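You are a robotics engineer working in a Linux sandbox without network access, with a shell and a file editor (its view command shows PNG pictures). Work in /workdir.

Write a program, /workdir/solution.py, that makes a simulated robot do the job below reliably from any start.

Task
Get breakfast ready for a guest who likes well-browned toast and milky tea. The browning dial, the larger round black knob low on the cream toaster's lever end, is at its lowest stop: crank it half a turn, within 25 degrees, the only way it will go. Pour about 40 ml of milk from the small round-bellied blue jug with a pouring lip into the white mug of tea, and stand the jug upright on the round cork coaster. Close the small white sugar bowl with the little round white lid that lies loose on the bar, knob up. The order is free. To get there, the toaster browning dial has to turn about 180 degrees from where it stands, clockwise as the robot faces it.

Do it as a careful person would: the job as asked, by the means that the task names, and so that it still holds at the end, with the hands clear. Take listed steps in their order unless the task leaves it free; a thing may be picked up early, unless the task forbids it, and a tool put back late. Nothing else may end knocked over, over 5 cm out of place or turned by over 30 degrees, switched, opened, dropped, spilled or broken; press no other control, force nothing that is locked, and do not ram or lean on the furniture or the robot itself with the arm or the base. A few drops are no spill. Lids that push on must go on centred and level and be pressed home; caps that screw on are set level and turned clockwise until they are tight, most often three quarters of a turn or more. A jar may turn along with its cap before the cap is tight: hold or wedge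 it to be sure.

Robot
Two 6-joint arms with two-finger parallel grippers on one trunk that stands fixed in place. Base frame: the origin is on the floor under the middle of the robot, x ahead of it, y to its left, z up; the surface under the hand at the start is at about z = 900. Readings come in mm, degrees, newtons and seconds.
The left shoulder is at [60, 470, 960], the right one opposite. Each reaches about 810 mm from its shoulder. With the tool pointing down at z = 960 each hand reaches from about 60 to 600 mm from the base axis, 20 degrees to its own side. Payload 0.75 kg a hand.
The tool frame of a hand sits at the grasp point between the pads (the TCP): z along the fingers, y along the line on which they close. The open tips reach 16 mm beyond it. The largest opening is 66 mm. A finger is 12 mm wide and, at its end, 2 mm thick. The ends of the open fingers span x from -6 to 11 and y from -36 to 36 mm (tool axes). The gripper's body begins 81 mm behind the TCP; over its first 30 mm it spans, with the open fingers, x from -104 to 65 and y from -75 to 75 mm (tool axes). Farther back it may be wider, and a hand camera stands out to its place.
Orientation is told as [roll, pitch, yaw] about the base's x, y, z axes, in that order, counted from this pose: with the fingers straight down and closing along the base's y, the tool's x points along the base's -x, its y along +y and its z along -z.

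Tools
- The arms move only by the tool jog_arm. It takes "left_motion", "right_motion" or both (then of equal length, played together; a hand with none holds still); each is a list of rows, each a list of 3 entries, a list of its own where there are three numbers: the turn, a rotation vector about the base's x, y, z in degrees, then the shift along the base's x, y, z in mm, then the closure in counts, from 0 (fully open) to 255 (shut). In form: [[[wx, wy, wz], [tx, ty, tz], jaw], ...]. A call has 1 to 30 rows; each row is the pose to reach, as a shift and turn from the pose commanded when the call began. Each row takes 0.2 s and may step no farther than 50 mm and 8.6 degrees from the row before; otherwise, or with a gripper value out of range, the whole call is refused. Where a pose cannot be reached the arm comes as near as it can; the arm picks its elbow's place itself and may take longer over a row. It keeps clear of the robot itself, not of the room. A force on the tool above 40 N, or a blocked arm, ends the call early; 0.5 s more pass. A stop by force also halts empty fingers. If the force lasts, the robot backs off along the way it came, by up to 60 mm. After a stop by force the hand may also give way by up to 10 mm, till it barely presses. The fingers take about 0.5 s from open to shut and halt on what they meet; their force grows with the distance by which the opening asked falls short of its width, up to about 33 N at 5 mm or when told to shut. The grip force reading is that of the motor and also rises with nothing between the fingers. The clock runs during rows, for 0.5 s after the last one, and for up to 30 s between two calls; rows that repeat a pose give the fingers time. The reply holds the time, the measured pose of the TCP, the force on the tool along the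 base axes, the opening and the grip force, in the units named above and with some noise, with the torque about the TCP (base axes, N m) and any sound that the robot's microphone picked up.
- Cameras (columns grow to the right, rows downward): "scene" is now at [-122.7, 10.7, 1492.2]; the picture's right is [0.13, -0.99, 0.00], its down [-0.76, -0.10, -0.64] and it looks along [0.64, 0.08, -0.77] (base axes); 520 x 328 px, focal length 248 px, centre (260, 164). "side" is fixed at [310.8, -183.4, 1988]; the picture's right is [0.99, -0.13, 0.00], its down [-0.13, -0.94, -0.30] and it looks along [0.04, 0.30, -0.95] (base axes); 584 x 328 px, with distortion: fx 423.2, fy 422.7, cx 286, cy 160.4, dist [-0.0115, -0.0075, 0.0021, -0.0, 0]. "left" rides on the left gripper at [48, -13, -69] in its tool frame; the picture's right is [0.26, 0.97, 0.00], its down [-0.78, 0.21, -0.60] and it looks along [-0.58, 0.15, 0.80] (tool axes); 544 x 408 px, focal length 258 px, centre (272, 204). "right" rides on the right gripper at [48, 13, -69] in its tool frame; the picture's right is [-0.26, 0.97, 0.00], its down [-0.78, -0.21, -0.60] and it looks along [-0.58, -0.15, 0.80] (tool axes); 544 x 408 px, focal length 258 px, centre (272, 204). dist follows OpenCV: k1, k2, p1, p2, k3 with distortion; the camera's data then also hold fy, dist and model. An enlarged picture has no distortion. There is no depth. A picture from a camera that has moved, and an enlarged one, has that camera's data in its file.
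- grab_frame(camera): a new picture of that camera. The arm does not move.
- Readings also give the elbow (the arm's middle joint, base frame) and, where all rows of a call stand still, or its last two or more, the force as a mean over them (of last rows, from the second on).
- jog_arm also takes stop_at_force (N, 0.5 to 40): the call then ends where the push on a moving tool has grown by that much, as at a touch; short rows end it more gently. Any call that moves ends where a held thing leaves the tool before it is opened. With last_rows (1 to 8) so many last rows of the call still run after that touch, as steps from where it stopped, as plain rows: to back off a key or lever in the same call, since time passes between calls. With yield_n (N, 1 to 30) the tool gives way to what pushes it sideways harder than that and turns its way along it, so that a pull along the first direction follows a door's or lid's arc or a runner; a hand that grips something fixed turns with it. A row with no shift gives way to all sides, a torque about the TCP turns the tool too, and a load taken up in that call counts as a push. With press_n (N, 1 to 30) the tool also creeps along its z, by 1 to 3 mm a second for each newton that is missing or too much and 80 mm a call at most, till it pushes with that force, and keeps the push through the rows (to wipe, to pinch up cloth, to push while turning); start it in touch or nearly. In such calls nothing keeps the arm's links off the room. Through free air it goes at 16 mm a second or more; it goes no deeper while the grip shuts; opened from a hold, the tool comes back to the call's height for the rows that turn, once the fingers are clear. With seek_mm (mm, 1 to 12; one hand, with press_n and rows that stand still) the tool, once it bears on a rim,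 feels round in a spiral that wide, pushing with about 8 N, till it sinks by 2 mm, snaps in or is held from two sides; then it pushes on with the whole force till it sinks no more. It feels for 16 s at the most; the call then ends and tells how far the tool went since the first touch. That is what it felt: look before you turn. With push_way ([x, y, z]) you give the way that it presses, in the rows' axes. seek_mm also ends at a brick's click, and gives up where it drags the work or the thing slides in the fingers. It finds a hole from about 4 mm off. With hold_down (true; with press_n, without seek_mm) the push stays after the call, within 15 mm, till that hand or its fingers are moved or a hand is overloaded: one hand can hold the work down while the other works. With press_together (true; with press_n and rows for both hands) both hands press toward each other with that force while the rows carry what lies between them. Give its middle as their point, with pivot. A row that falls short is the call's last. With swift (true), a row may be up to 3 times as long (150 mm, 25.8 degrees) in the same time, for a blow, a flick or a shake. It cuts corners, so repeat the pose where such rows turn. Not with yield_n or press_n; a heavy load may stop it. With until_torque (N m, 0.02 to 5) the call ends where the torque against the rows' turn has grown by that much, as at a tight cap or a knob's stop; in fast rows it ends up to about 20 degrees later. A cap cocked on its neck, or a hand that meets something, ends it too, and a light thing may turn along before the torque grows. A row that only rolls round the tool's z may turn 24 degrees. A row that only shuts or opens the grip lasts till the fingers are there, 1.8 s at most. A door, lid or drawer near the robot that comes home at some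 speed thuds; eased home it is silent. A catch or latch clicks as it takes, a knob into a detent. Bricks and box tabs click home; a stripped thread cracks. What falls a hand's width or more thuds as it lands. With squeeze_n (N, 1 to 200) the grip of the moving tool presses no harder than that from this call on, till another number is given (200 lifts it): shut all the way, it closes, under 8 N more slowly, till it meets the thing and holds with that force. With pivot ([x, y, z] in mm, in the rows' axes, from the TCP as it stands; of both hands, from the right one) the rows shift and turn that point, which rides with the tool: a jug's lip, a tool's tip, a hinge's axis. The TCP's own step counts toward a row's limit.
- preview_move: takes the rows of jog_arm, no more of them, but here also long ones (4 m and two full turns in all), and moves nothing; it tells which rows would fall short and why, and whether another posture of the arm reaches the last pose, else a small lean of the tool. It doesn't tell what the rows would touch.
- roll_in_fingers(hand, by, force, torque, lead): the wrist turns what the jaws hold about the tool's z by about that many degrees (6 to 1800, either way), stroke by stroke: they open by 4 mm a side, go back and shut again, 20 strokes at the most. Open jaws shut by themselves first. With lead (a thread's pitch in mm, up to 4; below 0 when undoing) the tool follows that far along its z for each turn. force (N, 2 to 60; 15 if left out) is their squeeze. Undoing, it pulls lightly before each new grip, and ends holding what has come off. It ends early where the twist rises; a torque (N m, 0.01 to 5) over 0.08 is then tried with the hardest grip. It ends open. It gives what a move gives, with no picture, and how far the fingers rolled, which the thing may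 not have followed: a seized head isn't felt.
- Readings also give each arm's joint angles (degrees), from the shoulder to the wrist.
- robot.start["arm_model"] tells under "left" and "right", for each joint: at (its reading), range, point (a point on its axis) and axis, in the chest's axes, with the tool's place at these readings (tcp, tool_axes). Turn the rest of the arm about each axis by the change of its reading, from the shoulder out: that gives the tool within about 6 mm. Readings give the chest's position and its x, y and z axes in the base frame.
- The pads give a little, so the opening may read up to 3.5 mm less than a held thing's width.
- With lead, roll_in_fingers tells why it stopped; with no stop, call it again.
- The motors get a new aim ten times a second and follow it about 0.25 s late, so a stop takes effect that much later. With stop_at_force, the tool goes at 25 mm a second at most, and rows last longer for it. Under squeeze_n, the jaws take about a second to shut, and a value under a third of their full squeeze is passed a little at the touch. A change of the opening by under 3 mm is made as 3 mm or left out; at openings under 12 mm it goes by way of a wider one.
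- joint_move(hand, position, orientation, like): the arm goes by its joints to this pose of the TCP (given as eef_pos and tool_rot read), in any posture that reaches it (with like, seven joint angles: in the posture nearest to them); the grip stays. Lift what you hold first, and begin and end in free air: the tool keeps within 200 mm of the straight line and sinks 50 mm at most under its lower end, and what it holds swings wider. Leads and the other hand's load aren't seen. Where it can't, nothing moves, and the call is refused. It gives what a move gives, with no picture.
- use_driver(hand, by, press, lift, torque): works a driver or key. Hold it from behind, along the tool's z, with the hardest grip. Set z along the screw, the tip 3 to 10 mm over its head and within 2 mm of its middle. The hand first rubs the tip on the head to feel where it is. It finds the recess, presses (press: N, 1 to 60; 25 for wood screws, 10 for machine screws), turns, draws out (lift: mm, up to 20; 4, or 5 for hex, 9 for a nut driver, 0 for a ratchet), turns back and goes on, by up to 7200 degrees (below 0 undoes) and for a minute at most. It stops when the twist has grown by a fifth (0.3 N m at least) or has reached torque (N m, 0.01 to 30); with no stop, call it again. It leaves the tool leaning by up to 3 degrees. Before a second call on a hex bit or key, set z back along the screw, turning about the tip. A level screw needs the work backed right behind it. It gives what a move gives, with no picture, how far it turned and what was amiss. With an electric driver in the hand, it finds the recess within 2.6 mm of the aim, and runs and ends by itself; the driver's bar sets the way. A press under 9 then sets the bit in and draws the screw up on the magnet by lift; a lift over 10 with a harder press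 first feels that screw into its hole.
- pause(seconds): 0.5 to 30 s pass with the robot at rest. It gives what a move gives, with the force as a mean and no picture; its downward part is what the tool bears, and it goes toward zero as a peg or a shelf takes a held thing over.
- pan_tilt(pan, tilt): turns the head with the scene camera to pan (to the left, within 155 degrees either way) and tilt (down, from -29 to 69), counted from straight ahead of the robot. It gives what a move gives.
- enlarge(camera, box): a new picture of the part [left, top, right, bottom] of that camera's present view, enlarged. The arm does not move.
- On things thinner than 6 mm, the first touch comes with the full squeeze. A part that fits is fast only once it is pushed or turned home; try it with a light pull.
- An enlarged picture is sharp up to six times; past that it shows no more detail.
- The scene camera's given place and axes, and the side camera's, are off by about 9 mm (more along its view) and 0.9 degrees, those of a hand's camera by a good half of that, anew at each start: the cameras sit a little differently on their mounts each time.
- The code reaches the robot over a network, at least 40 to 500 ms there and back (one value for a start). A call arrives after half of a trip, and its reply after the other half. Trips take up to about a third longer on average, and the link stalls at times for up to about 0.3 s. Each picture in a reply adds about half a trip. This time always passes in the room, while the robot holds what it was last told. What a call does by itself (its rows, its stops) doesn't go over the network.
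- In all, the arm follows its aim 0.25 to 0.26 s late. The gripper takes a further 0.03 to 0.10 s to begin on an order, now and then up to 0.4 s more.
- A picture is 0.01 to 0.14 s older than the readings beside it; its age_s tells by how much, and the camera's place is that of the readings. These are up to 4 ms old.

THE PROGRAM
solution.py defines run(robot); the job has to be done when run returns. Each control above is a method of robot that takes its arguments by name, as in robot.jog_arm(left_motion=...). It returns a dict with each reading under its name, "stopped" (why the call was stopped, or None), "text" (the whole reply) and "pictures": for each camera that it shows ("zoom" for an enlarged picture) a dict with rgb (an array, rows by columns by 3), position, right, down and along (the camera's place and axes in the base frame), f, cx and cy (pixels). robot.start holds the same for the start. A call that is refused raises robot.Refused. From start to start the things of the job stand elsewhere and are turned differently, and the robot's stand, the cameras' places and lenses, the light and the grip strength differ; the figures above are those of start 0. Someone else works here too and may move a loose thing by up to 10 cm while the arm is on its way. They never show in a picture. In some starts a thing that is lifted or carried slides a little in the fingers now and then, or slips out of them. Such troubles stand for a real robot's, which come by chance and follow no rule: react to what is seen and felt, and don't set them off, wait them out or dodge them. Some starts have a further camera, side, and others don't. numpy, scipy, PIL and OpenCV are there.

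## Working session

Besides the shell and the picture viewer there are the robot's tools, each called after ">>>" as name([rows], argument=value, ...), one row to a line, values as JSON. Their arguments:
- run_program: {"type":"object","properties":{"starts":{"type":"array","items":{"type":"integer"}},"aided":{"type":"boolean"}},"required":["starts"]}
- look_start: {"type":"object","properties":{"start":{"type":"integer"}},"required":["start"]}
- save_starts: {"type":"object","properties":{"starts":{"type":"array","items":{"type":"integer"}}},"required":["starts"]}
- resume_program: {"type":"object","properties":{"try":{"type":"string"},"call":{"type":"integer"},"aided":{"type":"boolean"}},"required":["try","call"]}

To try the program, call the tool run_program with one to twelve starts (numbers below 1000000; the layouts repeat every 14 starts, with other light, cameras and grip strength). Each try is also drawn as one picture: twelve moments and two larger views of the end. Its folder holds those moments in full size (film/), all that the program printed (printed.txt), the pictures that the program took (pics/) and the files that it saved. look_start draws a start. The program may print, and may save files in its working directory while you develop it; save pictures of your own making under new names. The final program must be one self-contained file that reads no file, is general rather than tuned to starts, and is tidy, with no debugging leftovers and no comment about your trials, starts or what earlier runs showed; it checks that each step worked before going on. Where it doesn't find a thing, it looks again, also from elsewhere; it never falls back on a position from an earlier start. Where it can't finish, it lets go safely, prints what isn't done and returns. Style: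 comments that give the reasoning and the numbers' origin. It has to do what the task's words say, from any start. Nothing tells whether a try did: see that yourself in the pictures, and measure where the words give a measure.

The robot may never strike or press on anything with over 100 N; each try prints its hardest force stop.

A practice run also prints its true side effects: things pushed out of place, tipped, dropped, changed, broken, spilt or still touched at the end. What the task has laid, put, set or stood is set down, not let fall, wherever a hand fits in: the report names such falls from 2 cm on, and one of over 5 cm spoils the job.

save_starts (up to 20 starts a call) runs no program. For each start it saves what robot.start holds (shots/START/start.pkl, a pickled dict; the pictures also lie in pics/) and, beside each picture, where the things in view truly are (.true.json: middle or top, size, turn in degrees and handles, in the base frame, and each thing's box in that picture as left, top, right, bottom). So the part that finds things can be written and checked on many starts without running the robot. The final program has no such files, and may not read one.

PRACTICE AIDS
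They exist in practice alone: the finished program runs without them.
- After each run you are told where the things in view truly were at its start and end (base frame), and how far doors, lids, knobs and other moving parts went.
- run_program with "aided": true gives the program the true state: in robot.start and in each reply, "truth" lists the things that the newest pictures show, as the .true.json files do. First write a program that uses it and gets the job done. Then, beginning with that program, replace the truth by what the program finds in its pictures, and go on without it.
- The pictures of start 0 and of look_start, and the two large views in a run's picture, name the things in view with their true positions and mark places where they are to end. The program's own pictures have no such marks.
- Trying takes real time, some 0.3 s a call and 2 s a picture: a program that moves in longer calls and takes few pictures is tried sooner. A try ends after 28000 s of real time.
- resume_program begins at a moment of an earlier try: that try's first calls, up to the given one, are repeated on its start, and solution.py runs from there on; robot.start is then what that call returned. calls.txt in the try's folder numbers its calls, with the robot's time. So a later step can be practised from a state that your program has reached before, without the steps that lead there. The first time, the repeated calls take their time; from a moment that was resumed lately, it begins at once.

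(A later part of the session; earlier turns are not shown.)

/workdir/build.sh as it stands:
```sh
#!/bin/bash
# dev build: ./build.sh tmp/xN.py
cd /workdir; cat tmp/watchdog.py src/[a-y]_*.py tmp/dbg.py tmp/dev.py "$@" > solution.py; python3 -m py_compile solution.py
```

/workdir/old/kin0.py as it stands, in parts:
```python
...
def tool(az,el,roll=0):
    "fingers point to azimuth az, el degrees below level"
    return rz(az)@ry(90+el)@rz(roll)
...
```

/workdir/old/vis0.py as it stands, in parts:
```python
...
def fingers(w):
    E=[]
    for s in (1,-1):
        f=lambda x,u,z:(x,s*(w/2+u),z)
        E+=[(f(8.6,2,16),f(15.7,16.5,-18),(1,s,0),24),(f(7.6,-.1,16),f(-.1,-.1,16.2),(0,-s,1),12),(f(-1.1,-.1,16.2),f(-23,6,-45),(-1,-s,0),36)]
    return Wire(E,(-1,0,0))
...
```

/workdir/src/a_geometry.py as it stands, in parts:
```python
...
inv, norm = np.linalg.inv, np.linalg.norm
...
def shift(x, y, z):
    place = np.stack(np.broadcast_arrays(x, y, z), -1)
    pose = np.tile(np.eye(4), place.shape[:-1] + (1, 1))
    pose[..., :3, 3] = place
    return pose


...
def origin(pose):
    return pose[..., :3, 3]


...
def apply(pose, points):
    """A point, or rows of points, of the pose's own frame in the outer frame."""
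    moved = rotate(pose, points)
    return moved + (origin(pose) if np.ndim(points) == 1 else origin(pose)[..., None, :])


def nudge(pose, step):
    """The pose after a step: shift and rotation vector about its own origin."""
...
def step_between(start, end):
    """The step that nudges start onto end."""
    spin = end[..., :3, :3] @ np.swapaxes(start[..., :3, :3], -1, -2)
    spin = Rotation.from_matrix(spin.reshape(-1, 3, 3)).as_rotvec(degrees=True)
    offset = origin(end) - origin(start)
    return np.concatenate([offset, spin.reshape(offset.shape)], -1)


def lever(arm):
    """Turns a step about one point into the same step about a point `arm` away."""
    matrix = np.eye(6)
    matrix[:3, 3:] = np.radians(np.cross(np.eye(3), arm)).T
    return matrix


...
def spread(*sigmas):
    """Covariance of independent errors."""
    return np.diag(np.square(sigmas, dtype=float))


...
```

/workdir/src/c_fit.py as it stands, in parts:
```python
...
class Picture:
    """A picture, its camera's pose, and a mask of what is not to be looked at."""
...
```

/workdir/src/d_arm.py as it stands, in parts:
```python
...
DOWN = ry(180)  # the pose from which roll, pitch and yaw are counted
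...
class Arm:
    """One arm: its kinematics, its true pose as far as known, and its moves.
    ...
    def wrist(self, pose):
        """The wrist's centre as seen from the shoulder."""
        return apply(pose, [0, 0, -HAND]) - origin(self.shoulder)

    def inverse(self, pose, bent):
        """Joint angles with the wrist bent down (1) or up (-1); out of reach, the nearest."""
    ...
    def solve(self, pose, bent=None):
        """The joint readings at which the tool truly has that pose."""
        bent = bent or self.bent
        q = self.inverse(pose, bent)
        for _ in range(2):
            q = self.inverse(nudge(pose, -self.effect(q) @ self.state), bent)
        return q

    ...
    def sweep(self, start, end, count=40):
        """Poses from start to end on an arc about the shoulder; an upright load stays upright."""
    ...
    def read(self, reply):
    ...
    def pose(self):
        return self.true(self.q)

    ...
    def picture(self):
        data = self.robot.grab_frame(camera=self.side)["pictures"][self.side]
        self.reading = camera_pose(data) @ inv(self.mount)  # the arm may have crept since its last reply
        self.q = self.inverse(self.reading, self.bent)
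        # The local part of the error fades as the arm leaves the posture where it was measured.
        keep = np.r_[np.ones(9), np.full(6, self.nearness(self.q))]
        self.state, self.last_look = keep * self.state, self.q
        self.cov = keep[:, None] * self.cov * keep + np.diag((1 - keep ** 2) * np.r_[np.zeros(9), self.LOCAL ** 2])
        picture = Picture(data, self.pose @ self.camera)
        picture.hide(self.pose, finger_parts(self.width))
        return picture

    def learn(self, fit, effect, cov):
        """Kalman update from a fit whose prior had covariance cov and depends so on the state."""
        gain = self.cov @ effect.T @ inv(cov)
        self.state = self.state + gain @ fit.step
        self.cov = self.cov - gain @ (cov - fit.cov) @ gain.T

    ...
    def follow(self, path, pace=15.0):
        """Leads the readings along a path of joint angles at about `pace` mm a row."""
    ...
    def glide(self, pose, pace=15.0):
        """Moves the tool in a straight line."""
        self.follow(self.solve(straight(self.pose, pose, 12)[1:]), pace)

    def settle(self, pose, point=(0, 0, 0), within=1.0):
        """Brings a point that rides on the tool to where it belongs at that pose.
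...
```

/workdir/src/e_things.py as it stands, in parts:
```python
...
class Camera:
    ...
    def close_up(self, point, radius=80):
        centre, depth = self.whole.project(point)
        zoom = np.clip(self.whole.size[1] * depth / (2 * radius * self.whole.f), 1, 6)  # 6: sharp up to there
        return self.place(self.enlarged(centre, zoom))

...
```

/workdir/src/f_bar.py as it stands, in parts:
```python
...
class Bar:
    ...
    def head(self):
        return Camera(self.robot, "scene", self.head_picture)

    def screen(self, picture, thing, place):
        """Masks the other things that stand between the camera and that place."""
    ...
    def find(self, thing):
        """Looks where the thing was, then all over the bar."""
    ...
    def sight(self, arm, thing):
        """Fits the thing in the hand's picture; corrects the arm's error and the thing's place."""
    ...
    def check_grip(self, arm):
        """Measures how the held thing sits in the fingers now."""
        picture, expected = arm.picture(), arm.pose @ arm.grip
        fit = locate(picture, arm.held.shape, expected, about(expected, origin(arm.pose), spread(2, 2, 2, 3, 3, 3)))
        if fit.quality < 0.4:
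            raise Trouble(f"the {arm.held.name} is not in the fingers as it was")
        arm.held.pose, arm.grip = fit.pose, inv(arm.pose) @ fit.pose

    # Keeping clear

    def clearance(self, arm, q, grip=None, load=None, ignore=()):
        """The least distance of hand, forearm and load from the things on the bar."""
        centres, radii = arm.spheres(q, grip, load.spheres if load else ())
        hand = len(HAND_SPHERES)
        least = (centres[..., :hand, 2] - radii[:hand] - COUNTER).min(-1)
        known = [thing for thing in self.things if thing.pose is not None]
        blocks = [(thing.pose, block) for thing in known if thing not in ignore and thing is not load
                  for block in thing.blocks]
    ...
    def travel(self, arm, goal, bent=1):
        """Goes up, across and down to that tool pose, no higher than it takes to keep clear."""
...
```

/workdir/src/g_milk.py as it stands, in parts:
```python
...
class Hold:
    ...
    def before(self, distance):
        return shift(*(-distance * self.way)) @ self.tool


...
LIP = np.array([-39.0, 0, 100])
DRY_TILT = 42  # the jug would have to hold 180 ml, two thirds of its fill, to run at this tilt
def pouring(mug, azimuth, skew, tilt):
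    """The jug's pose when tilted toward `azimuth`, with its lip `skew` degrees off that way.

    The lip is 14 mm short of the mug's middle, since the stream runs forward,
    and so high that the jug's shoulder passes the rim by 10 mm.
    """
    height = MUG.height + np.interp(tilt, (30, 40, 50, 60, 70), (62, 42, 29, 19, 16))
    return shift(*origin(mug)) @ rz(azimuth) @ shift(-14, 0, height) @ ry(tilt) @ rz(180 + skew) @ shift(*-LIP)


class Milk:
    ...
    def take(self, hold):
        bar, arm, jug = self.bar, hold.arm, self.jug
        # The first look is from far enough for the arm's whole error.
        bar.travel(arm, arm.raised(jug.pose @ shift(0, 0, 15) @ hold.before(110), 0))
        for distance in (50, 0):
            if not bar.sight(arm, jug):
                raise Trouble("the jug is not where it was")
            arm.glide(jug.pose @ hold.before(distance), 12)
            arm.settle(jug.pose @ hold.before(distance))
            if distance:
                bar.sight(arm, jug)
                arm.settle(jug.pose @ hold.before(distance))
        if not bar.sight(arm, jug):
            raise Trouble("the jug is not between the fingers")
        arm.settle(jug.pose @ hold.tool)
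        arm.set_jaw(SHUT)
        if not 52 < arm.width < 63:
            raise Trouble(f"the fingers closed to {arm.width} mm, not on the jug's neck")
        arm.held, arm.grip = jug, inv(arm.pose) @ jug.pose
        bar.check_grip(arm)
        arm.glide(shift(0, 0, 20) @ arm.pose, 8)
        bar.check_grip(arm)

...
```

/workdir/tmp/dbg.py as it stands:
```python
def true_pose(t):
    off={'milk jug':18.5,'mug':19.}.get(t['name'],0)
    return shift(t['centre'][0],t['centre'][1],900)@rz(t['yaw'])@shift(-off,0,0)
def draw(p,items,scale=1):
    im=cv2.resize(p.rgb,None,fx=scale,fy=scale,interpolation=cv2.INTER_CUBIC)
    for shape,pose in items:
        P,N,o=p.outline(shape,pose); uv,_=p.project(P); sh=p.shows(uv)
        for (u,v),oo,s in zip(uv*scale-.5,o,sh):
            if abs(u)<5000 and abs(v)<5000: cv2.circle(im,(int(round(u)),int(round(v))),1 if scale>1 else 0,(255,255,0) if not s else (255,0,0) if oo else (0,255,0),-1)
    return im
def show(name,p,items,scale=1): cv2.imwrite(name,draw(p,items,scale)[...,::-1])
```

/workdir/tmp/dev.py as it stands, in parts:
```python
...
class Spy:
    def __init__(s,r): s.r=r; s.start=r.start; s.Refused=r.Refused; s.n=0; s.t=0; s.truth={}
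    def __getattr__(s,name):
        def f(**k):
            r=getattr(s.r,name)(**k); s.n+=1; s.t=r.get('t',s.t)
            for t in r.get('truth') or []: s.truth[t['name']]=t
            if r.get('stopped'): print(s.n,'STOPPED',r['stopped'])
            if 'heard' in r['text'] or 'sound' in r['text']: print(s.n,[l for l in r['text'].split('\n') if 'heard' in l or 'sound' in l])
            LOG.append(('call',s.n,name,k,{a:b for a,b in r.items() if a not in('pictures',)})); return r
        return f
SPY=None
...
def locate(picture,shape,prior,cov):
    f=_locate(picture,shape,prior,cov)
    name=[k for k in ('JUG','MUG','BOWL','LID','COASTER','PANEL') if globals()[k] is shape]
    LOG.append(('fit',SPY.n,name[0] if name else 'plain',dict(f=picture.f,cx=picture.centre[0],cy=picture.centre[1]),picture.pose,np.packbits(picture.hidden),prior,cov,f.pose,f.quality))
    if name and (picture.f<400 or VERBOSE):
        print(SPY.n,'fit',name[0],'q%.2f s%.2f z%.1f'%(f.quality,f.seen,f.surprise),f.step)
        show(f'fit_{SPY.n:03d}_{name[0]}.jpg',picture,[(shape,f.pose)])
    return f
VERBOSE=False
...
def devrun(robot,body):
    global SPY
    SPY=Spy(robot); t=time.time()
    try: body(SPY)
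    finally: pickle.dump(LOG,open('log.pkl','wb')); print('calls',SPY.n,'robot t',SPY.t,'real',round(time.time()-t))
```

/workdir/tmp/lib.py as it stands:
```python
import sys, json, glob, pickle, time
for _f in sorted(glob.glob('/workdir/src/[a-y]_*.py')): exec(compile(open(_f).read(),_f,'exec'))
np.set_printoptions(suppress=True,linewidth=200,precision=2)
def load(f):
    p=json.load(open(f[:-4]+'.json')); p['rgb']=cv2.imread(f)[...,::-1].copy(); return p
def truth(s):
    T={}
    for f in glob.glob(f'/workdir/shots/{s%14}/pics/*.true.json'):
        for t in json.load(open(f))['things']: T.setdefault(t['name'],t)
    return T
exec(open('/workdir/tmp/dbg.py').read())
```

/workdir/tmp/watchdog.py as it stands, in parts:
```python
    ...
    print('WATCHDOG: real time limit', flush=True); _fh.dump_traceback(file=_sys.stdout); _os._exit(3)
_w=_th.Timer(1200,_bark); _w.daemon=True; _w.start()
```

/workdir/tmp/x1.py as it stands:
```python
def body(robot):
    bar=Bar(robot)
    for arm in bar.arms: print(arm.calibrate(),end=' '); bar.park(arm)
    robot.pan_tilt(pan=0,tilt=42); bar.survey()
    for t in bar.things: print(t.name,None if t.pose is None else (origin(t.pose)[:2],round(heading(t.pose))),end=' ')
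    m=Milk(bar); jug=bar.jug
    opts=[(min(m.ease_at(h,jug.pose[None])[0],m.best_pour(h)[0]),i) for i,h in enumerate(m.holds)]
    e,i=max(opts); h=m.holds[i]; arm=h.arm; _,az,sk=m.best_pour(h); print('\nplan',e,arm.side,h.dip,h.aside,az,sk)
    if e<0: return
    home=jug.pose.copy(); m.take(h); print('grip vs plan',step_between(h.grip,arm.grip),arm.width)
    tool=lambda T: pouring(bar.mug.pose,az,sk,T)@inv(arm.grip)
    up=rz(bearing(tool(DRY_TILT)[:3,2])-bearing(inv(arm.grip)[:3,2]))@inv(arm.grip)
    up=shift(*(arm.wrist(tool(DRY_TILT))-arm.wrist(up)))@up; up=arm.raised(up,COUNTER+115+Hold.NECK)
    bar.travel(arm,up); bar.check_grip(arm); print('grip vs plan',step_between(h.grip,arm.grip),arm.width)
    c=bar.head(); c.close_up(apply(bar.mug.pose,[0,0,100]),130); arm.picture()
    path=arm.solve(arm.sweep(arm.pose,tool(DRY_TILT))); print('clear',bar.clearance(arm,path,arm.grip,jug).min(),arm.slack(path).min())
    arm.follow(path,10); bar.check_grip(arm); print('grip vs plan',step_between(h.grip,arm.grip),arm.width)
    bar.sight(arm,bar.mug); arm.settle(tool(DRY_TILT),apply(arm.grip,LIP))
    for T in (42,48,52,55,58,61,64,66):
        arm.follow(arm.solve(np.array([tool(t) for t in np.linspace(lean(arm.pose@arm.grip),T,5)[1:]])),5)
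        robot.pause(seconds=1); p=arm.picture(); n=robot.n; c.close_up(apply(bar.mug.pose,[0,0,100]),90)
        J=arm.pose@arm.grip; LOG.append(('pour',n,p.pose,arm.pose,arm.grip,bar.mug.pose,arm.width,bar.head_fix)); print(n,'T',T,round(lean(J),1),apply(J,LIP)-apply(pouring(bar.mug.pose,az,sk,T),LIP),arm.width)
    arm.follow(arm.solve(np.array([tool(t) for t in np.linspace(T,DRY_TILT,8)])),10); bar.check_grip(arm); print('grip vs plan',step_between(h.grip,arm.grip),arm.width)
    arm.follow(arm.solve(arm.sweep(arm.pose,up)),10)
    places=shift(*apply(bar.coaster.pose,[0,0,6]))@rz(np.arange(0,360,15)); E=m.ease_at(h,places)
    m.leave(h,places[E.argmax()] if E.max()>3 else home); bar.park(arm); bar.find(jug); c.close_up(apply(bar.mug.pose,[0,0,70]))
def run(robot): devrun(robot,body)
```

View /workdir/tmp/a.png

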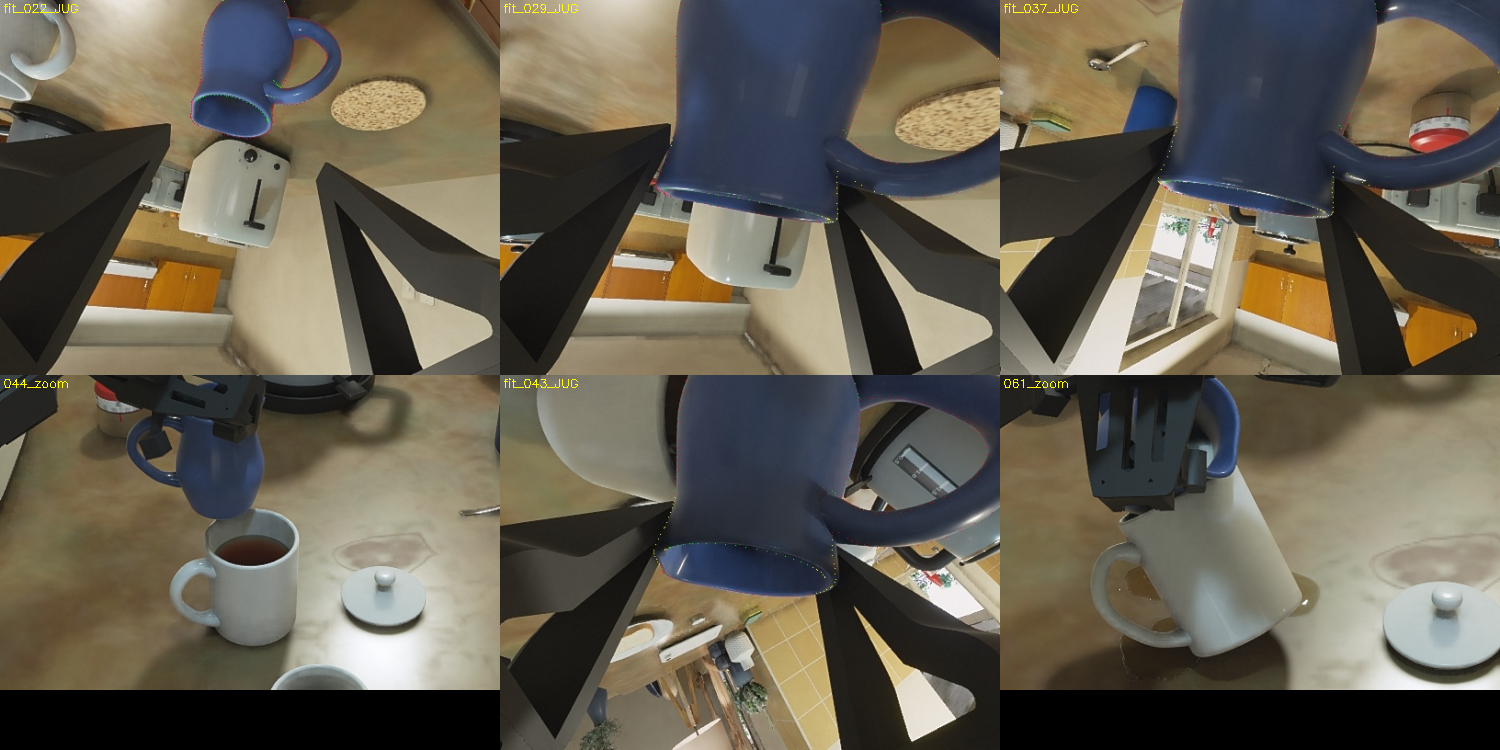

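```bash
cd /workdir; python3 - <<'E'
s=open('/workdir/src/f_bar.py').read()
s=s.replace('''    # Keeping clear
''','''    def watch_load(self, arm):
        """Corrects the arm's error by where the head sees the thing in its fingers."""
        arm.refresh()
        expected = arm.pose @ arm.grip
        picture = self.screen(self.head().close_up(apply(expected, arm.held.shape.middle)), arm.held, origin(expected))
        effect = lever(origin(expected) - origin(arm.pose)) @ arm.effect(arm.q)
        cov = effect @ arm.cov @ effect.T + spread(1.5, 1.5, 1.5, 1, 1, 1)
        fit = locate(picture, arm.held.shape, expected, cov)
        if fit.quality > 0.55 and fit.seen > 0.25 and fit.surprise < 5:
            arm.learn(fit, effect, cov)

    # Keeping clear
''')
open('/workdir/src/f_bar.py','w').write(s)
s=open('/workdir/src/d_arm.py').read()
a=s.index("        # The local part of the error fades"); b=s.index("        picture = Picture(data, self.pose @ self.camera)")
blk=s[a:b]; s=s[:a]+"        self.refresh()\n"+s[b:]
s=s.replace("    def learn(self","    def refresh(self):\n        \"\"\"Before a look: the local error has faded as the arm left the place where it was measured.\"\"\"\n"+blk.split('\n',1)[1]+"\n    def learn(self")
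open('/workdir/src/d_arm.py','w').write(s)
s=open('/workdir/src/g_milk.py').read()
s=s.replace("(62, 42, 29, 19, 16)","(68, 49, 36, 26, 22)").replace("passes the rim by 10 mm","passes the rim by 15 mm")
s=s.replace('''            if distance:
                bar.sight(arm, jug)
                arm.settle(jug.pose @ hold.before(distance))
''','')
open('/workdir/src/g_milk.py','w').write(s)
s=open('/workdir/tmp/dev.py').read()
s=s.replace("r=getattr(s.r,name)(**k); s.n+=1;","t0=time.time(); r=getattr(s.r,name)(**k); s.n+=1; s.real[name]=s.real.get(name,0)+time.time()-t0;").replace("s.truth={}","s.truth={}; s.real={}")
s=s.replace("if a not in('pictures',)}","if a not in('truth',)}").replace("round(time.time()-t))","round(time.time()-t),{k:round(v) for k,v in SPY.real.items()})")
s=s.replace("(picture.f<400 or VERBOSE)","(picture.f<400 or (name[0] in('JUG','LID') and prior[2,3]>910))")
open('/workdir/tmp/dev.py','w').write(s)
s=open('/workdir/tmp/x1.py').read()
a=s.index("    c=bar.head(); c.close_up"); b=s.index("    for T in (42")
s=s[:a]+'''    bar.watch_load(arm); bar.find(bar.mug); c=bar.head()
    bar.travel(arm,shift(0,0,12)@tool(DRY_TILT)); bar.check_grip(arm); bar.watch_load(arm); print('grip vs plan',step_between(h.grip,arm.grip),arm.width)
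    arm.glide(tool(DRY_TILT),6); arm.settle(tool(DRY_TILT),apply(arm.grip,LIP),1.5)
'''+s[b:]
s=s.replace("robot.pause(seconds=1); p=arm.picture(); n=robot.n; c.close_up","bar.check_grip(arm); n=robot.n; p=Picture(c.data,arm.pose@arm.camera); c.close_up").replace("(42,48,52,55,58,61,64,66)","(42,48,52,55,58,61,64,67)")
s=s.replace("arm.follow(arm.solve(arm.sweep(arm.pose,up)),10)","bar.travel(arm,up)")
open('/workdir/tmp/x1.py','w').write(s)
E
sed -i 's/Timer(1200/Timer(2400/' tmp/watchdog.py; ./build.sh tmp/x1.py
```

```text
(no output)
```

>>> run_program(starts=[0,2], aided=true)

```text
start 0: the program ran to its end; ended at 104 s after 90 calls; force stops 0; side effects: none; picture: runs/009_start0/film.png
truly, at the start (base frame, mm): sugar bowl lid middle [525.0, -84.0, 918.0], turned -172.0 degrees; sugar bowl middle [348.0, -21.0, 932.0], turned 54.0 degrees; toaster browning dial middle [582.0, 350.0, 938.0], turned to 0.0 degrees (shut 0.0, open 250.0); milk jug middle [361.0, 245.0, 950.0], turned 147.0 degrees; mug middle [495.0, 50.0, 947.0], turned 116.0 degrees; coaster middle [386.0, 408.0, 903.0], turned -71.0 degrees; slice of bread middle [439.0, -430.0, 913.0]; side plate middle [440.0, -430.0, 910.0], turned -90.0 degrees; tealight middle [610.0, -510.0, 908.0], turned -90.0 degrees; toaster cancel button middle [585.0, 410.0, 938.0], slid to -0.0 (shut 0.0, open 2.0)
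truly, at the end (base frame, mm): sugar bowl lid middle [525.0, -84.0, 918.0], turned -172.0 degrees; sugar bowl middle [348.0, -21.0, 932.0], turned 54.0 degrees; toaster browning dial middle [582.0, 350.0, 938.0], turned to 0.0 degrees (shut 0.0, open 250.0); milk jug middle [384.0, 423.0, 956.0], turned 121.0 degrees; mug middle [495.0, 50.0, 947.0], turned 117.0 degrees; coaster middle [386.0, 408.0, 903.0], turned -71.0 degrees; slice of bread middle [439.0, -430.0, 913.0]; side plate middle [440.0, -430.0, 910.0], turned -90.0 degrees; tealight middle [610.0, -510.0, 908.0], turned -90.0 degrees
truly, parts that move: toaster browning dial turns from 0 (shut) to 250 (open) degrees: 0 at the start, 0 to 0 on the way, 0 at the end; toaster cancel button slides from 0 (shut) to 2 (open) mm: -0 at the start, -0 to -0 on the way, -0 at the end; toaster lever slides from 0 (shut) to 76 (open) mm: -0 at the start, -0 to -0 on the way, -0 at the end; top bar drawer slides from 0 (shut) to 390 (open) mm: 0 at the start, 0 to 0 on the way, 0 at the end; dial turns from 0 (shut) to 355 (open) degrees: 0 at the start, 0 to 0 on the way, 0 at the end; kettle switch turns from 0 (shut) to 14 (open) degrees: 0 at the start, 0 to 0 on the way, 0 at the end
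True True mug (array([505.5,  36.3]), 116) jug (array([383.6, 237.5]), 147) sugar bowl (array([351.1, -17.2]), 0) toaster (array([595.6, 351. ]), -1) lid (array([524.7, -80.6]), 0) coaster (array([396.5, 410.8]), 0) 
plan 18.0 left 45 -47 50.0 -10.0
22 fit JUG q0.87 s0.57 z1.8 [-11.1   6.6 -15.4   3.4  -1.2  -2.8]
25 settle [0.1 1.7 0.2] -> [ 0.6 -0.6  2.1] [-0.4  0.  -0.8] calls 2 F [0.1 1.9 4.3] w 65.9
26 fit JUG q0.85 s0.68 z0.8 [ 0.1  0.1  0.   0.6 -0.1  0.1]
27 settle [ 0.7  0.5 -0.7] -> [ 0.7  0.5 -0.7] [0.  0.  0.2] calls 0 F [-6.4  4.3  1.5] w 65.9
28 fit JUG q0.96 s0.50 z0.5 [ 0.  -0.1  0.4  0.2  0.  -0.6]
28 settle [0.2 0.5 0.4] -> [0.2 0.5 0.4] [-0.  -0.   0.8] calls 0 F [-6.4  4.3  1.5] w 65.9
30 fit JUG q0.90 s0.46 z0.5 [ 0.1  1.7  0.   0.5  0.2 -0.3]
32 fit JUG q0.89 s0.47 z0.1 [ 0.1 -0.5 -0.  -0.4 -0.  -0.2]
grip vs plan [ 0.1 -0.1 -0.7  0.9  0.3  0.8] 59.0
35 fit JUG q0.96 s0.45 z0.2 [-0.4  0.2 -0.1 -0.1  0.1 -0. ]
grip vs plan [ 0.4 -0.4 -0.8  1.   0.2  0.7] 59.0
37 fit JUG q0.70 s0.66 z0.8 [-1.1  1.7 -3.6  0.4 -0.   0.4]
43 fit JUG q0.97 s0.43 z1.7 [ 6.4 -1.1 -2.8  0.2 -4.2  2.4]
45 fit JUG q0.81 s0.73 z0.8 [ 1.   0.5 -1.2  0.5 -0.4  0.8]
grip vs plan [-4.7 -0.1  4.   1.  -4.6  1. ] 59.0
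48 settle [ 2.5  6.5 10. ] -> [-0.4  0.5  2.2] [-0.1  0.2 -0.1] calls 2 F [ 22.4 -24.3   6.1] w 59.0
50 fit JUG q0.98 s0.42 z0.1 [-0.  -0.1  0.1 -0.1 -0.1  0.1]
50 T 42 41.6 [-0.4  0.2  0. ] 59.0
53 fit JUG q0.98 s0.43 z0.0 [ 0.  -0.1 -0.  -0.1 -0.  -0. ]
53 T 48 47.4 [0.3 1.3 0.5] 59.0
56 fit JUG q0.96 s0.42 z0.1 [ 0.1  0.1 -0.1  0.1 -0.1  0. ]
56 T 52 51.9 [0.1 0.4 0.1] 59.0
59 fit JUG q0.96 s0.42 z0.0 [ 0.  0. -0.  0. -0.  0.]
59 T 55 54.7 [-0.1  1.   0.1] 59.0
62 fit JUG q0.96 s0.42 z0.0 [ 0.1 -0.1 -0.  -0.  -0.1  0. ]
62 T 58 58.0 [-0.3 -0.2  0.7] 59.0
65 fit JUG q0.97 s0.43 z0.1 [ 0.1 -0.1 -0.1 -0.  -0.   0.2]
65 T 61 61.0 [0.6 0.5 4. ] 59.0
68 fit JUG q0.91 s0.43 z0.0 [ 0.1 -0.  -0.1  0.1 -0.   0. ]
68 T 64 63.6 [  2.1  -0.7 -13.3] 59.0
71 fit JUG q0.94 s0.45 z0.0 [ 0.1 -0.  -0.1  0.1 -0.   0.1]
71 T 67 66.9 [ -0.2   0.5 -13.8] 59.0
74 fit JUG q0.96 s0.46 z0.2 [ 0.2 -0.2 -0.  -0.2  0.   0.3]
grip vs plan [-5.3 -0.4  4.6  1.2 -5.4  0.6] 58.9
79 fit JUG q0.87 s0.45 z0.4 [ 0.3 -1.2  0.3 -0.8 -0.2 -0.5]
81 settle [5.6 1.1 2.9] -> [-0.2  0.2  0.3] [ 0.   0.2 -0. ] calls 2 F [ -0.9  -0.4 -11.5] w 58.9
calls 90 robot t 103.0 real 211 {'grab_frame': 23, 'joint_move': 5, 'pan_tilt': 1, 'enlarge': 26, 'jog_arm': 141}

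start 2: the program ran to its end; ended at 143 s after 92 calls; force stops 0; side effects: none; picture: runs/009_start2/film.png
truly, at the start (base frame, mm): sugar bowl lid middle [529.0, -284.0, 918.0], turned 165.0 degrees; sugar bowl middle [339.0, -270.0, 932.0], turned -90.0 degrees; toaster browning dial middle [532.0, 150.0, 938.0], turned to 0.0 degrees (shut 0.0, open 250.0); milk jug middle [361.0, -109.0, 950.0], turned -55.0 degrees; mug middle [579.0, -174.0, 947.0], turned 170.0 degrees; coaster middle [322.0, 200.0, 903.0], turned 148.0 degrees
truly, at the end (base frame, mm): sugar bowl lid middle [529.0, -284.0, 918.0], turned 165.0 degrees; sugar bowl middle [339.0, -270.0, 932.0], turned -90.0 degrees; toaster browning dial middle [532.0, 150.0, 938.0], turned to 0.0 degrees (shut 0.0, open 250.0); milk jug middle [362.0, -104.0, 950.0], turned -53.0 degrees; mug middle [579.0, -174.0, 947.0], turned 170.0 degrees; coaster middle [322.0, 200.0, 903.0], turned 148.0 degrees; slice of bread middle [389.0, -630.0, 913.0]; side plate middle [390.0, -630.0, 910.0], turned -90.0 degrees
truly, parts that move: toaster browning dial turns from 0 (shut) to 250 (open) degrees: 0 at the start, 0 to 0 on the way, 0 at the end; toaster lever slides from 0 (shut) to 76 (open) mm: -0 at the start, -0 to -0 on the way, -0 at the end; dial turns from 0 (shut) to 355 (open) degrees: 0 at the start, 0 to 0 on the way, 0 at the end; toaster cancel button slides from 0 (shut) to 2 (open) mm: -0 at the start, -0 to -0 on the way, -0 at the end; top bar drawer slides from 0 (shut) to 390 (open) mm: 0 at the start, 0 to 0 on the way, 0 at the end; kettle switch turns from 0 (shut) to 14 (open) degrees: 0 at the start, 0 to 0 on the way, 0 at the end; kettle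 lid turns from 0 (shut) to 82 (open) degrees: -0 at the start, -0 to -0 on the way, -0 at the end
True True mug (array([ 591.7, -176.4]), 170) jug (array([351.4, -94. ]), -55) sugar bowl (array([ 337.1, -268. ]), 0) toaster (array([538.6, 148.7]), 0) lid (array([ 522.8, -281.8]), 0) coaster (array([326.5, 200.1]), 0) 
plan 18.0 right 45 -47 110.0 -10.0
21 fit JUG q0.94 s0.75 z1.2 [-2.9  3.   2.   1.1  2.6 -3.4]
25 settle [4.3 0.6 3.4] -> [-0.8  0.  -0.4] [ 0.2 -0.2  0.7] calls 3 F [ 4.5  4.6 -5.7] w 66.0
26 fit JUG q0.93 s0.76 z0.4 [-0.8  0.8  0.2  0.2 -0.  -0.3]
29 settle [2.1 0.5 1.2] -> [-0.8  0.5  1.7] [ 0.2  0.5 -0.3] calls 2 F [-6.  -4.6 -0.5] w 66.0
30 fit JUG q0.91 s0.47 z0.3 [-0.8 -0.2 -0.3 -0.   0.1 -0.1]
31 settle [-1.1  0.8  1.9] -> [0.9 0.1 2.3] [-0.6  0.4 -0.4] calls 1 F [-1.9 -4.8  0.3] w 66.0
33 fit JUG q0.84 s0.40 z0.5 [-0.2 -0.   0.   0.2  0.5 -0.9]
35 fit JUG q0.88 s0.39 z0.3 [-0.1 -0.1 -0.   0.   0.1 -0.8]
grip vs plan [-0.4  0.8 -2.3  0.6 -0.6  1.5] 58.0
38 fit JUG q0.85 s0.39 z0.2 [ 0.1  0.2 -0.2  0.2  0.1 -0.4]
grip vs plan [-0.3  1.  -2.1  0.7 -0.5  1.9] 58.0
40 fit JUG q0.80 s0.58 z1.2 [-3.2 -3.1 -5.7  0.2  0.4  0.5]
46 fit JUG q0.89 s0.37 z0.5 [-0.4 -0.4  0.5 -0.2 -0.2  0.2]
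48 fit JUG q0.88 s0.39 z1.1 [ 1.6 -0.7 -3.4  0.5 -0.2  0.9]
grip vs plan [ 0.1  0.8 -2.7  0.9 -0.5  1.6] 58.0
49 settle [ 0.7 -0.8 -0.8] -> [ 0.7 -0.8 -0.8] [ 0.  -0.4 -0.4] calls 0 F [24.8 13.2  3.5] w 58.0
51 fit JUG q0.89 s0.37 z0.1 [-0.2 -0.1  0.   0.  -0.1 -0. ]
51 T 42 41.3 [-0.8  0.5 -0. ] 58.0
54 fit JUG q0.93 s0.38 z0.3 [ 0.7  0.1  0.   0.1 -0.8 -0.4]
54 T 48 48.2 [ -0.5   1.1 -14.7] 58.0
57 fit JUG q0.89 s0.38 z0.2 [-0.1 -0.1 -0.   0.1 -0.2 -0.4]
57 T 52 52.1 [  0.9  -0.3 -10. ] 58.0
60 fit JUG q0.89 s0.37 z0.1 [ 0.2  0.   0.  -0.  -0.1  0. ]
60 T 55 55.1 [-0.6  0.9 -4.5] 58.0
63 fit JUG q0.90 s0.38 z0.1 [ 0.2  0.2  0.   0.1 -0.2  0.1]
63 T 58 57.9 [ 0.9  1.6 -7.2] 58.0
66 fit JUG q0.87 s0.38 z0.1 [-0.2 -0.  -0.1  0.1  0.3 -0.1]
66 T 61 61.1 [ -0.5  -0.5 -11.8] 58.0
69 fit JUG q0.88 s0.37 z0.2 [ 0.  -0.2  0.3 -0.2 -0.2  0.1]
69 T 64 64.6 [-0.5 -0.2 -6.6] 58.0
72 fit JUG q0.90 s0.38 z0.0 [ 0.   0.  -0.   0.   0.1  0.1]
72 T 67 67.1 [ 1.3  2.  -6.2] 58.0
75 fit JUG q0.92 s0.37 z0.1 [-0.2  0.2 -0.1  0.1  0.1  0.2]
grip vs plan [-0.2  0.5 -2.5  2.  -0.7  2.2] 58.0
80 fit JUG q0.91 s0.38 z0.3 [-0.   0.3 -0.1  0.1  0.3  0. ]
83 settle [4. 1. 5.] -> [-0.6  0.7 -1. ] [-0.2  0.2  0.5] calls 3 F [  2.3   1.6 -10.6] w 58.0
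calls 92 robot t 140.4 real 255 {'grab_frame': 36, 'joint_move': 6, 'pan_tilt': 1, 'enlarge': 39, 'jog_arm': 158}
```

```bash
cd /workdir/tmp; cat > lagv.py <<'E'
from lib import *
def lags(run):
    L=pickle.load(open(f'/workdir/runs/{run}/log.pkl','rb')); s=int(run.split('start')[1])
    class R: start=pickle.load(open(f'/workdir/shots/{s%14}/start.pkl','rb'))
    A={h:Arm(R,h) for h in ('left','right')}; cmd={}; out=[]
    for e in L:
        if e[0]!='call': continue
        _,n,name,k,r=e
        if name=='joint_move':
            h=k['hand']; P=shift(*k['position']); P[:3,:3]=Rotation.from_euler('xyz',k['orientation'],degrees=True).as_matrix(); cmd[h]=P@DOWN
        elif name=='jog_arm':
            h='left' if 'left_motion' in k else 'right'; row=k[h+'_motion'][-1]
            if h not in cmd: continue
            cmd[h]=nudge(cmd[h],row[1]+row[0])
        else: continue
        a=A[h]; q0=a.q; a.read(r); aim=a.inverse(cmd[h],a.bent); out.append((n,h,len(k.get(h+'_motion',[])),a.q,a.q-q0,a.q-aim,norm(a.wrist(a.reading)[:2]),a.force))
    return out
if __name__=='__main__':
  for n,h,rows,q,dq,lag,o,F in lags(sys.argv[1]):
    if int(sys.argv[2])<=n<=int(sys.argv[3]): print(n,rows,'q',q[1:3].round(1),'dq',dq.round(1),'lag',lag.round(1),int(o))
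E
python3 lagv.py 009_start0 22 84; python3 lagv.py 009_start2 44 76; cd ../runs/009_start0; ls pics | grep png | tail -28 | tr '\n' ' '
```

```text
23 9 q [ -8.9 119.4] dq [-10.9   4.3   6.6  -0.4 -14.4   3.6] lag [ 0.4  0.1 -0.2  0.3  0.3  0. ] 293
24 1 q [ -8.7 119.5] dq [-0.1  0.3  0.1 -0.1  0.7  0.3] lag [ 0.3  0.4 -0.   0.3  0.   0. ] 294
25 1 q [ -8.6 119.5] dq [-0.   0.  -0.  -0.1 -0.2  0.4] lag [ 0.3  0.4 -0.1  0.5  0.6  0.1] 294
27 6 q [ -3.9 119.8] dq [-7.1  4.8  0.2 -1.5 -9.2 -1.6] lag [ 0.4 -0.2  0.7  0.5  0.4  0.1] 309
29 3 q [ -3.7 119.6] dq [-0.   0.1 -0.2  0.   0.1 -0.1] lag [ 0.3 -0.   0.5  0.5  0.4  0.1] 309
31 5 q [ -4.7 117.2] dq [-0.1 -1.  -2.4  3.1  2.3 -3.7] lag [ 0.2  2.3  0.9  0.4 -0.1  0.5] 311
33 30 q [30.4 42.9] dq [-28.5  35.1 -74.3  40.9   9.6 -75.7] lag [-0.1  0.7  0.3  0.6  0.6 -0.2] 490
34 4 q [32.5 47.4] dq [ 0.2  2.1  4.5 -1.  -6.6  1.4] lag [-0.1  1.1 -0.5  0.2  0.9  0.1] 506
41 30 q [32.6 48.1] dq [  0.1   0.1   0.7   2.    6.6 -65.4] lag [-0.1  3.6  0.2  0.2  0.3  0.1] 507
42 2 q [31.8 52.4] dq [-0.  -0.8  4.3  0.1 -3.2  0.2] lag [-0.1  3.5  0.3  0.5  0.5 -0.1] 507
46 7 q [34.2 48.3] dq [ 1.5  2.4 -4.  -5.9  4.5  4. ] lag [-0.3  0.8  1.   0.5  0.1 -0. ] 515
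47 1 q [34.2 47.5] dq [ 0.   0.1 -0.8 -0.1 -0.   0. ] lag [-0.3  3.5  0.3  0.6  0.6  0.4] 514
48 1 q [33.6 47.8] dq [ 0.1 -0.6  0.3 -0.4 -0.2  0.1] lag [-0.1  3.9 -0.5  0.2  0.7  0.6] 512
49 1 q [33.  48.4] dq [-0.3 -0.6  0.6  0.9 -0.1 -0.5] lag [ 0.1  3.6 -0.1  0.3  0.6  0.4] 510
52 10 q [32.2 51.6] dq [ 2.3 -0.8  3.2 -7.3 -2.3  2.7] lag [-0.2  3.5 -0.   0.8  0.6 -0.1] 508
55 8 q [31.9 53.8] dq [ 1.5 -0.3  2.2 -5.5 -1.5  1.8] lag [-0.2  3.2  0.4  0.8  0.3  0. ] 508
58 6 q [31.9 54.8] dq [ 1.1 -0.   1.  -3.6 -0.4  1.5] lag [-0.2  3.3  0.   0.8  0.6 -0.1] 508
61 7 q [31.7 56.4] dq [ 1.  -0.2  1.6 -4.2 -1.1  1.6] lag [-0.2  3.1  0.3  0.8  0.4 -0.1] 508
64 6 q [31.7 57. ] dq [ 1.2  0.1  0.6 -4.   0.1  1.9] lag [-0.1  1.6 -0.2  0.5  0.6  0.3] 508
67 6 q [33.4 57.8] dq [ 0.8  1.6  0.8 -3.2 -0.3  1.1] lag [-0.2  1.1 -0.2  0.9  0.3 -0.2] 514
70 8 q [33.1 59.4] dq [ 1.1 -0.3  1.6 -4.3  0.2  2. ] lag [-0.2  2.7  0.2  0.9 -0.   0.2] 513
73 19 q [34.5 47.7] dq [ -8.5   1.4 -11.7  31.3   6.  -12. ] lag [ 0.2  0.6  1.3 -0.  -0.3  0.3] 516
75 30 q [32.5 45.7] dq [-1.6 -2.  -2.1  4.7 -6.  54.3] lag [ 0.2  3.3  0.5 -0.1  0.4 -0.2] 505
76 4 q [32.4 47.3] dq [-0.3 -0.1  1.6 -0.2 -2.2  6.5] lag [ 0.1  3.6 -0.4  0.3  1.1 -0.2] 506
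77 30 q [ 3.5 84.6] dq [ 50.6 -28.9  37.3 -30.8  42.2  89.1] lag [-0.3  2.2  0.1  0.5 -0.6 -0.4] 377
78 10 q [  4.2 101.9] dq [ 5.9  0.8 17.3  3.4 -7.9 18.9] lag [0.1 0.2 0.1 0.2 0.  0.1] 369
80 1 q [  4.  101.5] dq [-0.4 -0.2 -0.3  0.2  0.7 -1.1] lag [ 0.3  2.3  0.9  0.4 -0.2  0.3] 369
81 1 q [  3.8 101.3] dq [-0.2 -0.2 -0.2 -0.1  0.1 -0.3] lag [ 0.1  2.1  0.6  0.9 -0.3  0. ] 369
82 8 q [  5.4 104.7] dq [ 0.2  1.6  3.4 -0.7 -4.1  2.5] lag [-0.1  0.  -0.4  0.1  0.6 -0.9] 369
83 3 q [  5.5 105. ] dq [ 0.1  0.1  0.3  0.  -0.5  0.4] lag [-0.1  0.1 -0.1  0.1  0.1 -0.5] 369
84 9 q [ 8.6 92.7] dq [  7.2   3.1 -12.3   2.2  11.6   0.7] lag [-0.1  0.2  0.6  0.  -0.3 -0.1] 397
44 30 q [27.8 50.9] dq [  0.5  -0.   -3.2   3.6   7.7 -67.5] lag [-0.1  2.9  1.2  0.5 -0.1  0.5] 486
45 3 q [27.2 57.3] dq [-0.  -0.6  6.3 -0.7 -5.3  1.9] lag [-0.1  3.6 -0.2  0.8  0.7 -0.4] 488
49 4 q [26.8 59.2] dq [ 0.2 -0.4  2.  -1.6 -1.6  2.3] lag [-0.1  3.4  0.1  0.2  0.5  0.3] 487
50 1 q [27.  58.8] dq [-0.2  0.3 -0.4  1.2  0.3 -0.7] lag [ 0.1  0.9  1.   0.4 -0.3  0.3] 488
53 11 q [29.1 59.4] dq [ 2.2  2.   0.6 -7.2  1.2  1.8] lag [-0.2  0.9  0.4  0.7  0.1 -0. ] 497
56 9 q [29.8 58.3] dq [ 1.   0.8 -1.1 -3.7  1.4 -0.1] lag [-0.3  0.7  0.3  0.9 -0.  -0.1] 500
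59 7 q [29.8 58.4] dq [ 1.2 -0.   0.1 -3.2  0.7  0.5] lag [-0.1  0.7  0.4  0.8 -0.   0.2] 500
62 6 q [31.  57.8] dq [ 0.8  1.2 -0.5 -2.8  0.8  0.3] lag [-0.2  0.7  0.1  1.1 -0.  -0.1] 505
65 7 q [31.6 58.4] dq [ 1.   0.6  0.6 -3.3  1.   0.8] lag [-0.2  0.7  0.6  1.2 -0.   0.2] 508
68 7 q [31.7 58.6] dq [ 1.1  0.1  0.2 -3.7  0.4  1. ] lag [-0.1  0.7  1.3  0.9 -0.2  0.5] 508
71 6 q [33.2 56.9] dq [ 0.9  1.5 -1.7 -2.3  1.7  0. ] lag [-0.1  0.9  0.5  0.9  0.4  0.4] 514
74 18 q [28.4 57.1] dq [-8.5 -4.7  0.2 27.4 -6.  -6.2] lag [0.2 3.1 0.6 0.1 0.1 0.3] 494
76 30 q [27.8 51.5] dq [ 0.5 -0.7 -5.6 -4.4 -0.4 62.5] lag [-0.1  2.9  1.   0.1  0.   0.1] 487
042_zoom.png 043_scene.png 044_zoom.png 045_scene.png 049_left.png 050_scene.png 051_zoom.png 056_left.png 057_zoom.png 060_left.png 061_zoom.png 064_left.png 065_zoom.png 067_left.png 068_zoom.png 070_left.png 071_zoom.png 074_left.png 075_zoom.png 077_left.png 078_zoom.png 080_left.png 081_zoom.png 084_left.png 091_left.png 102_scene.png 103_zoom.png 104_zoom.png 
```

```bash
cd /workdir/tmp; python3 - <<'E'
from lib import *
for s in (0,2):
  L=pickle.load(open(f'/workdir/runs/009_start{s}/log.pkl','rb')); C={e[1]:e for e in L if e[0]=='call'}
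  N=[e[1] for e in L if e[0]=='pour']; rows=[]
  for n in N[2::2]+[N[-1]]:
    a=list(C[n][4]['pictures'].values())[0]['rgb']; b=C[n+1][4]['pictures']['zoom']['rgb']
    rows.append(np.vstack([cv2.resize(a,(400,300),interpolation=cv2.INTER_AREA),cv2.resize(b,(400,252),interpolation=cv2.INTER_AREA)]))
  cv2.imwrite(f'o_{s}.png',np.hstack(rows)[...,::-1])
cv2.imwrite('a.png',np.vstack([cv2.imread('o_0.png'),cv2.imread('o_2.png')]))
E
```

```text
(no output)
```

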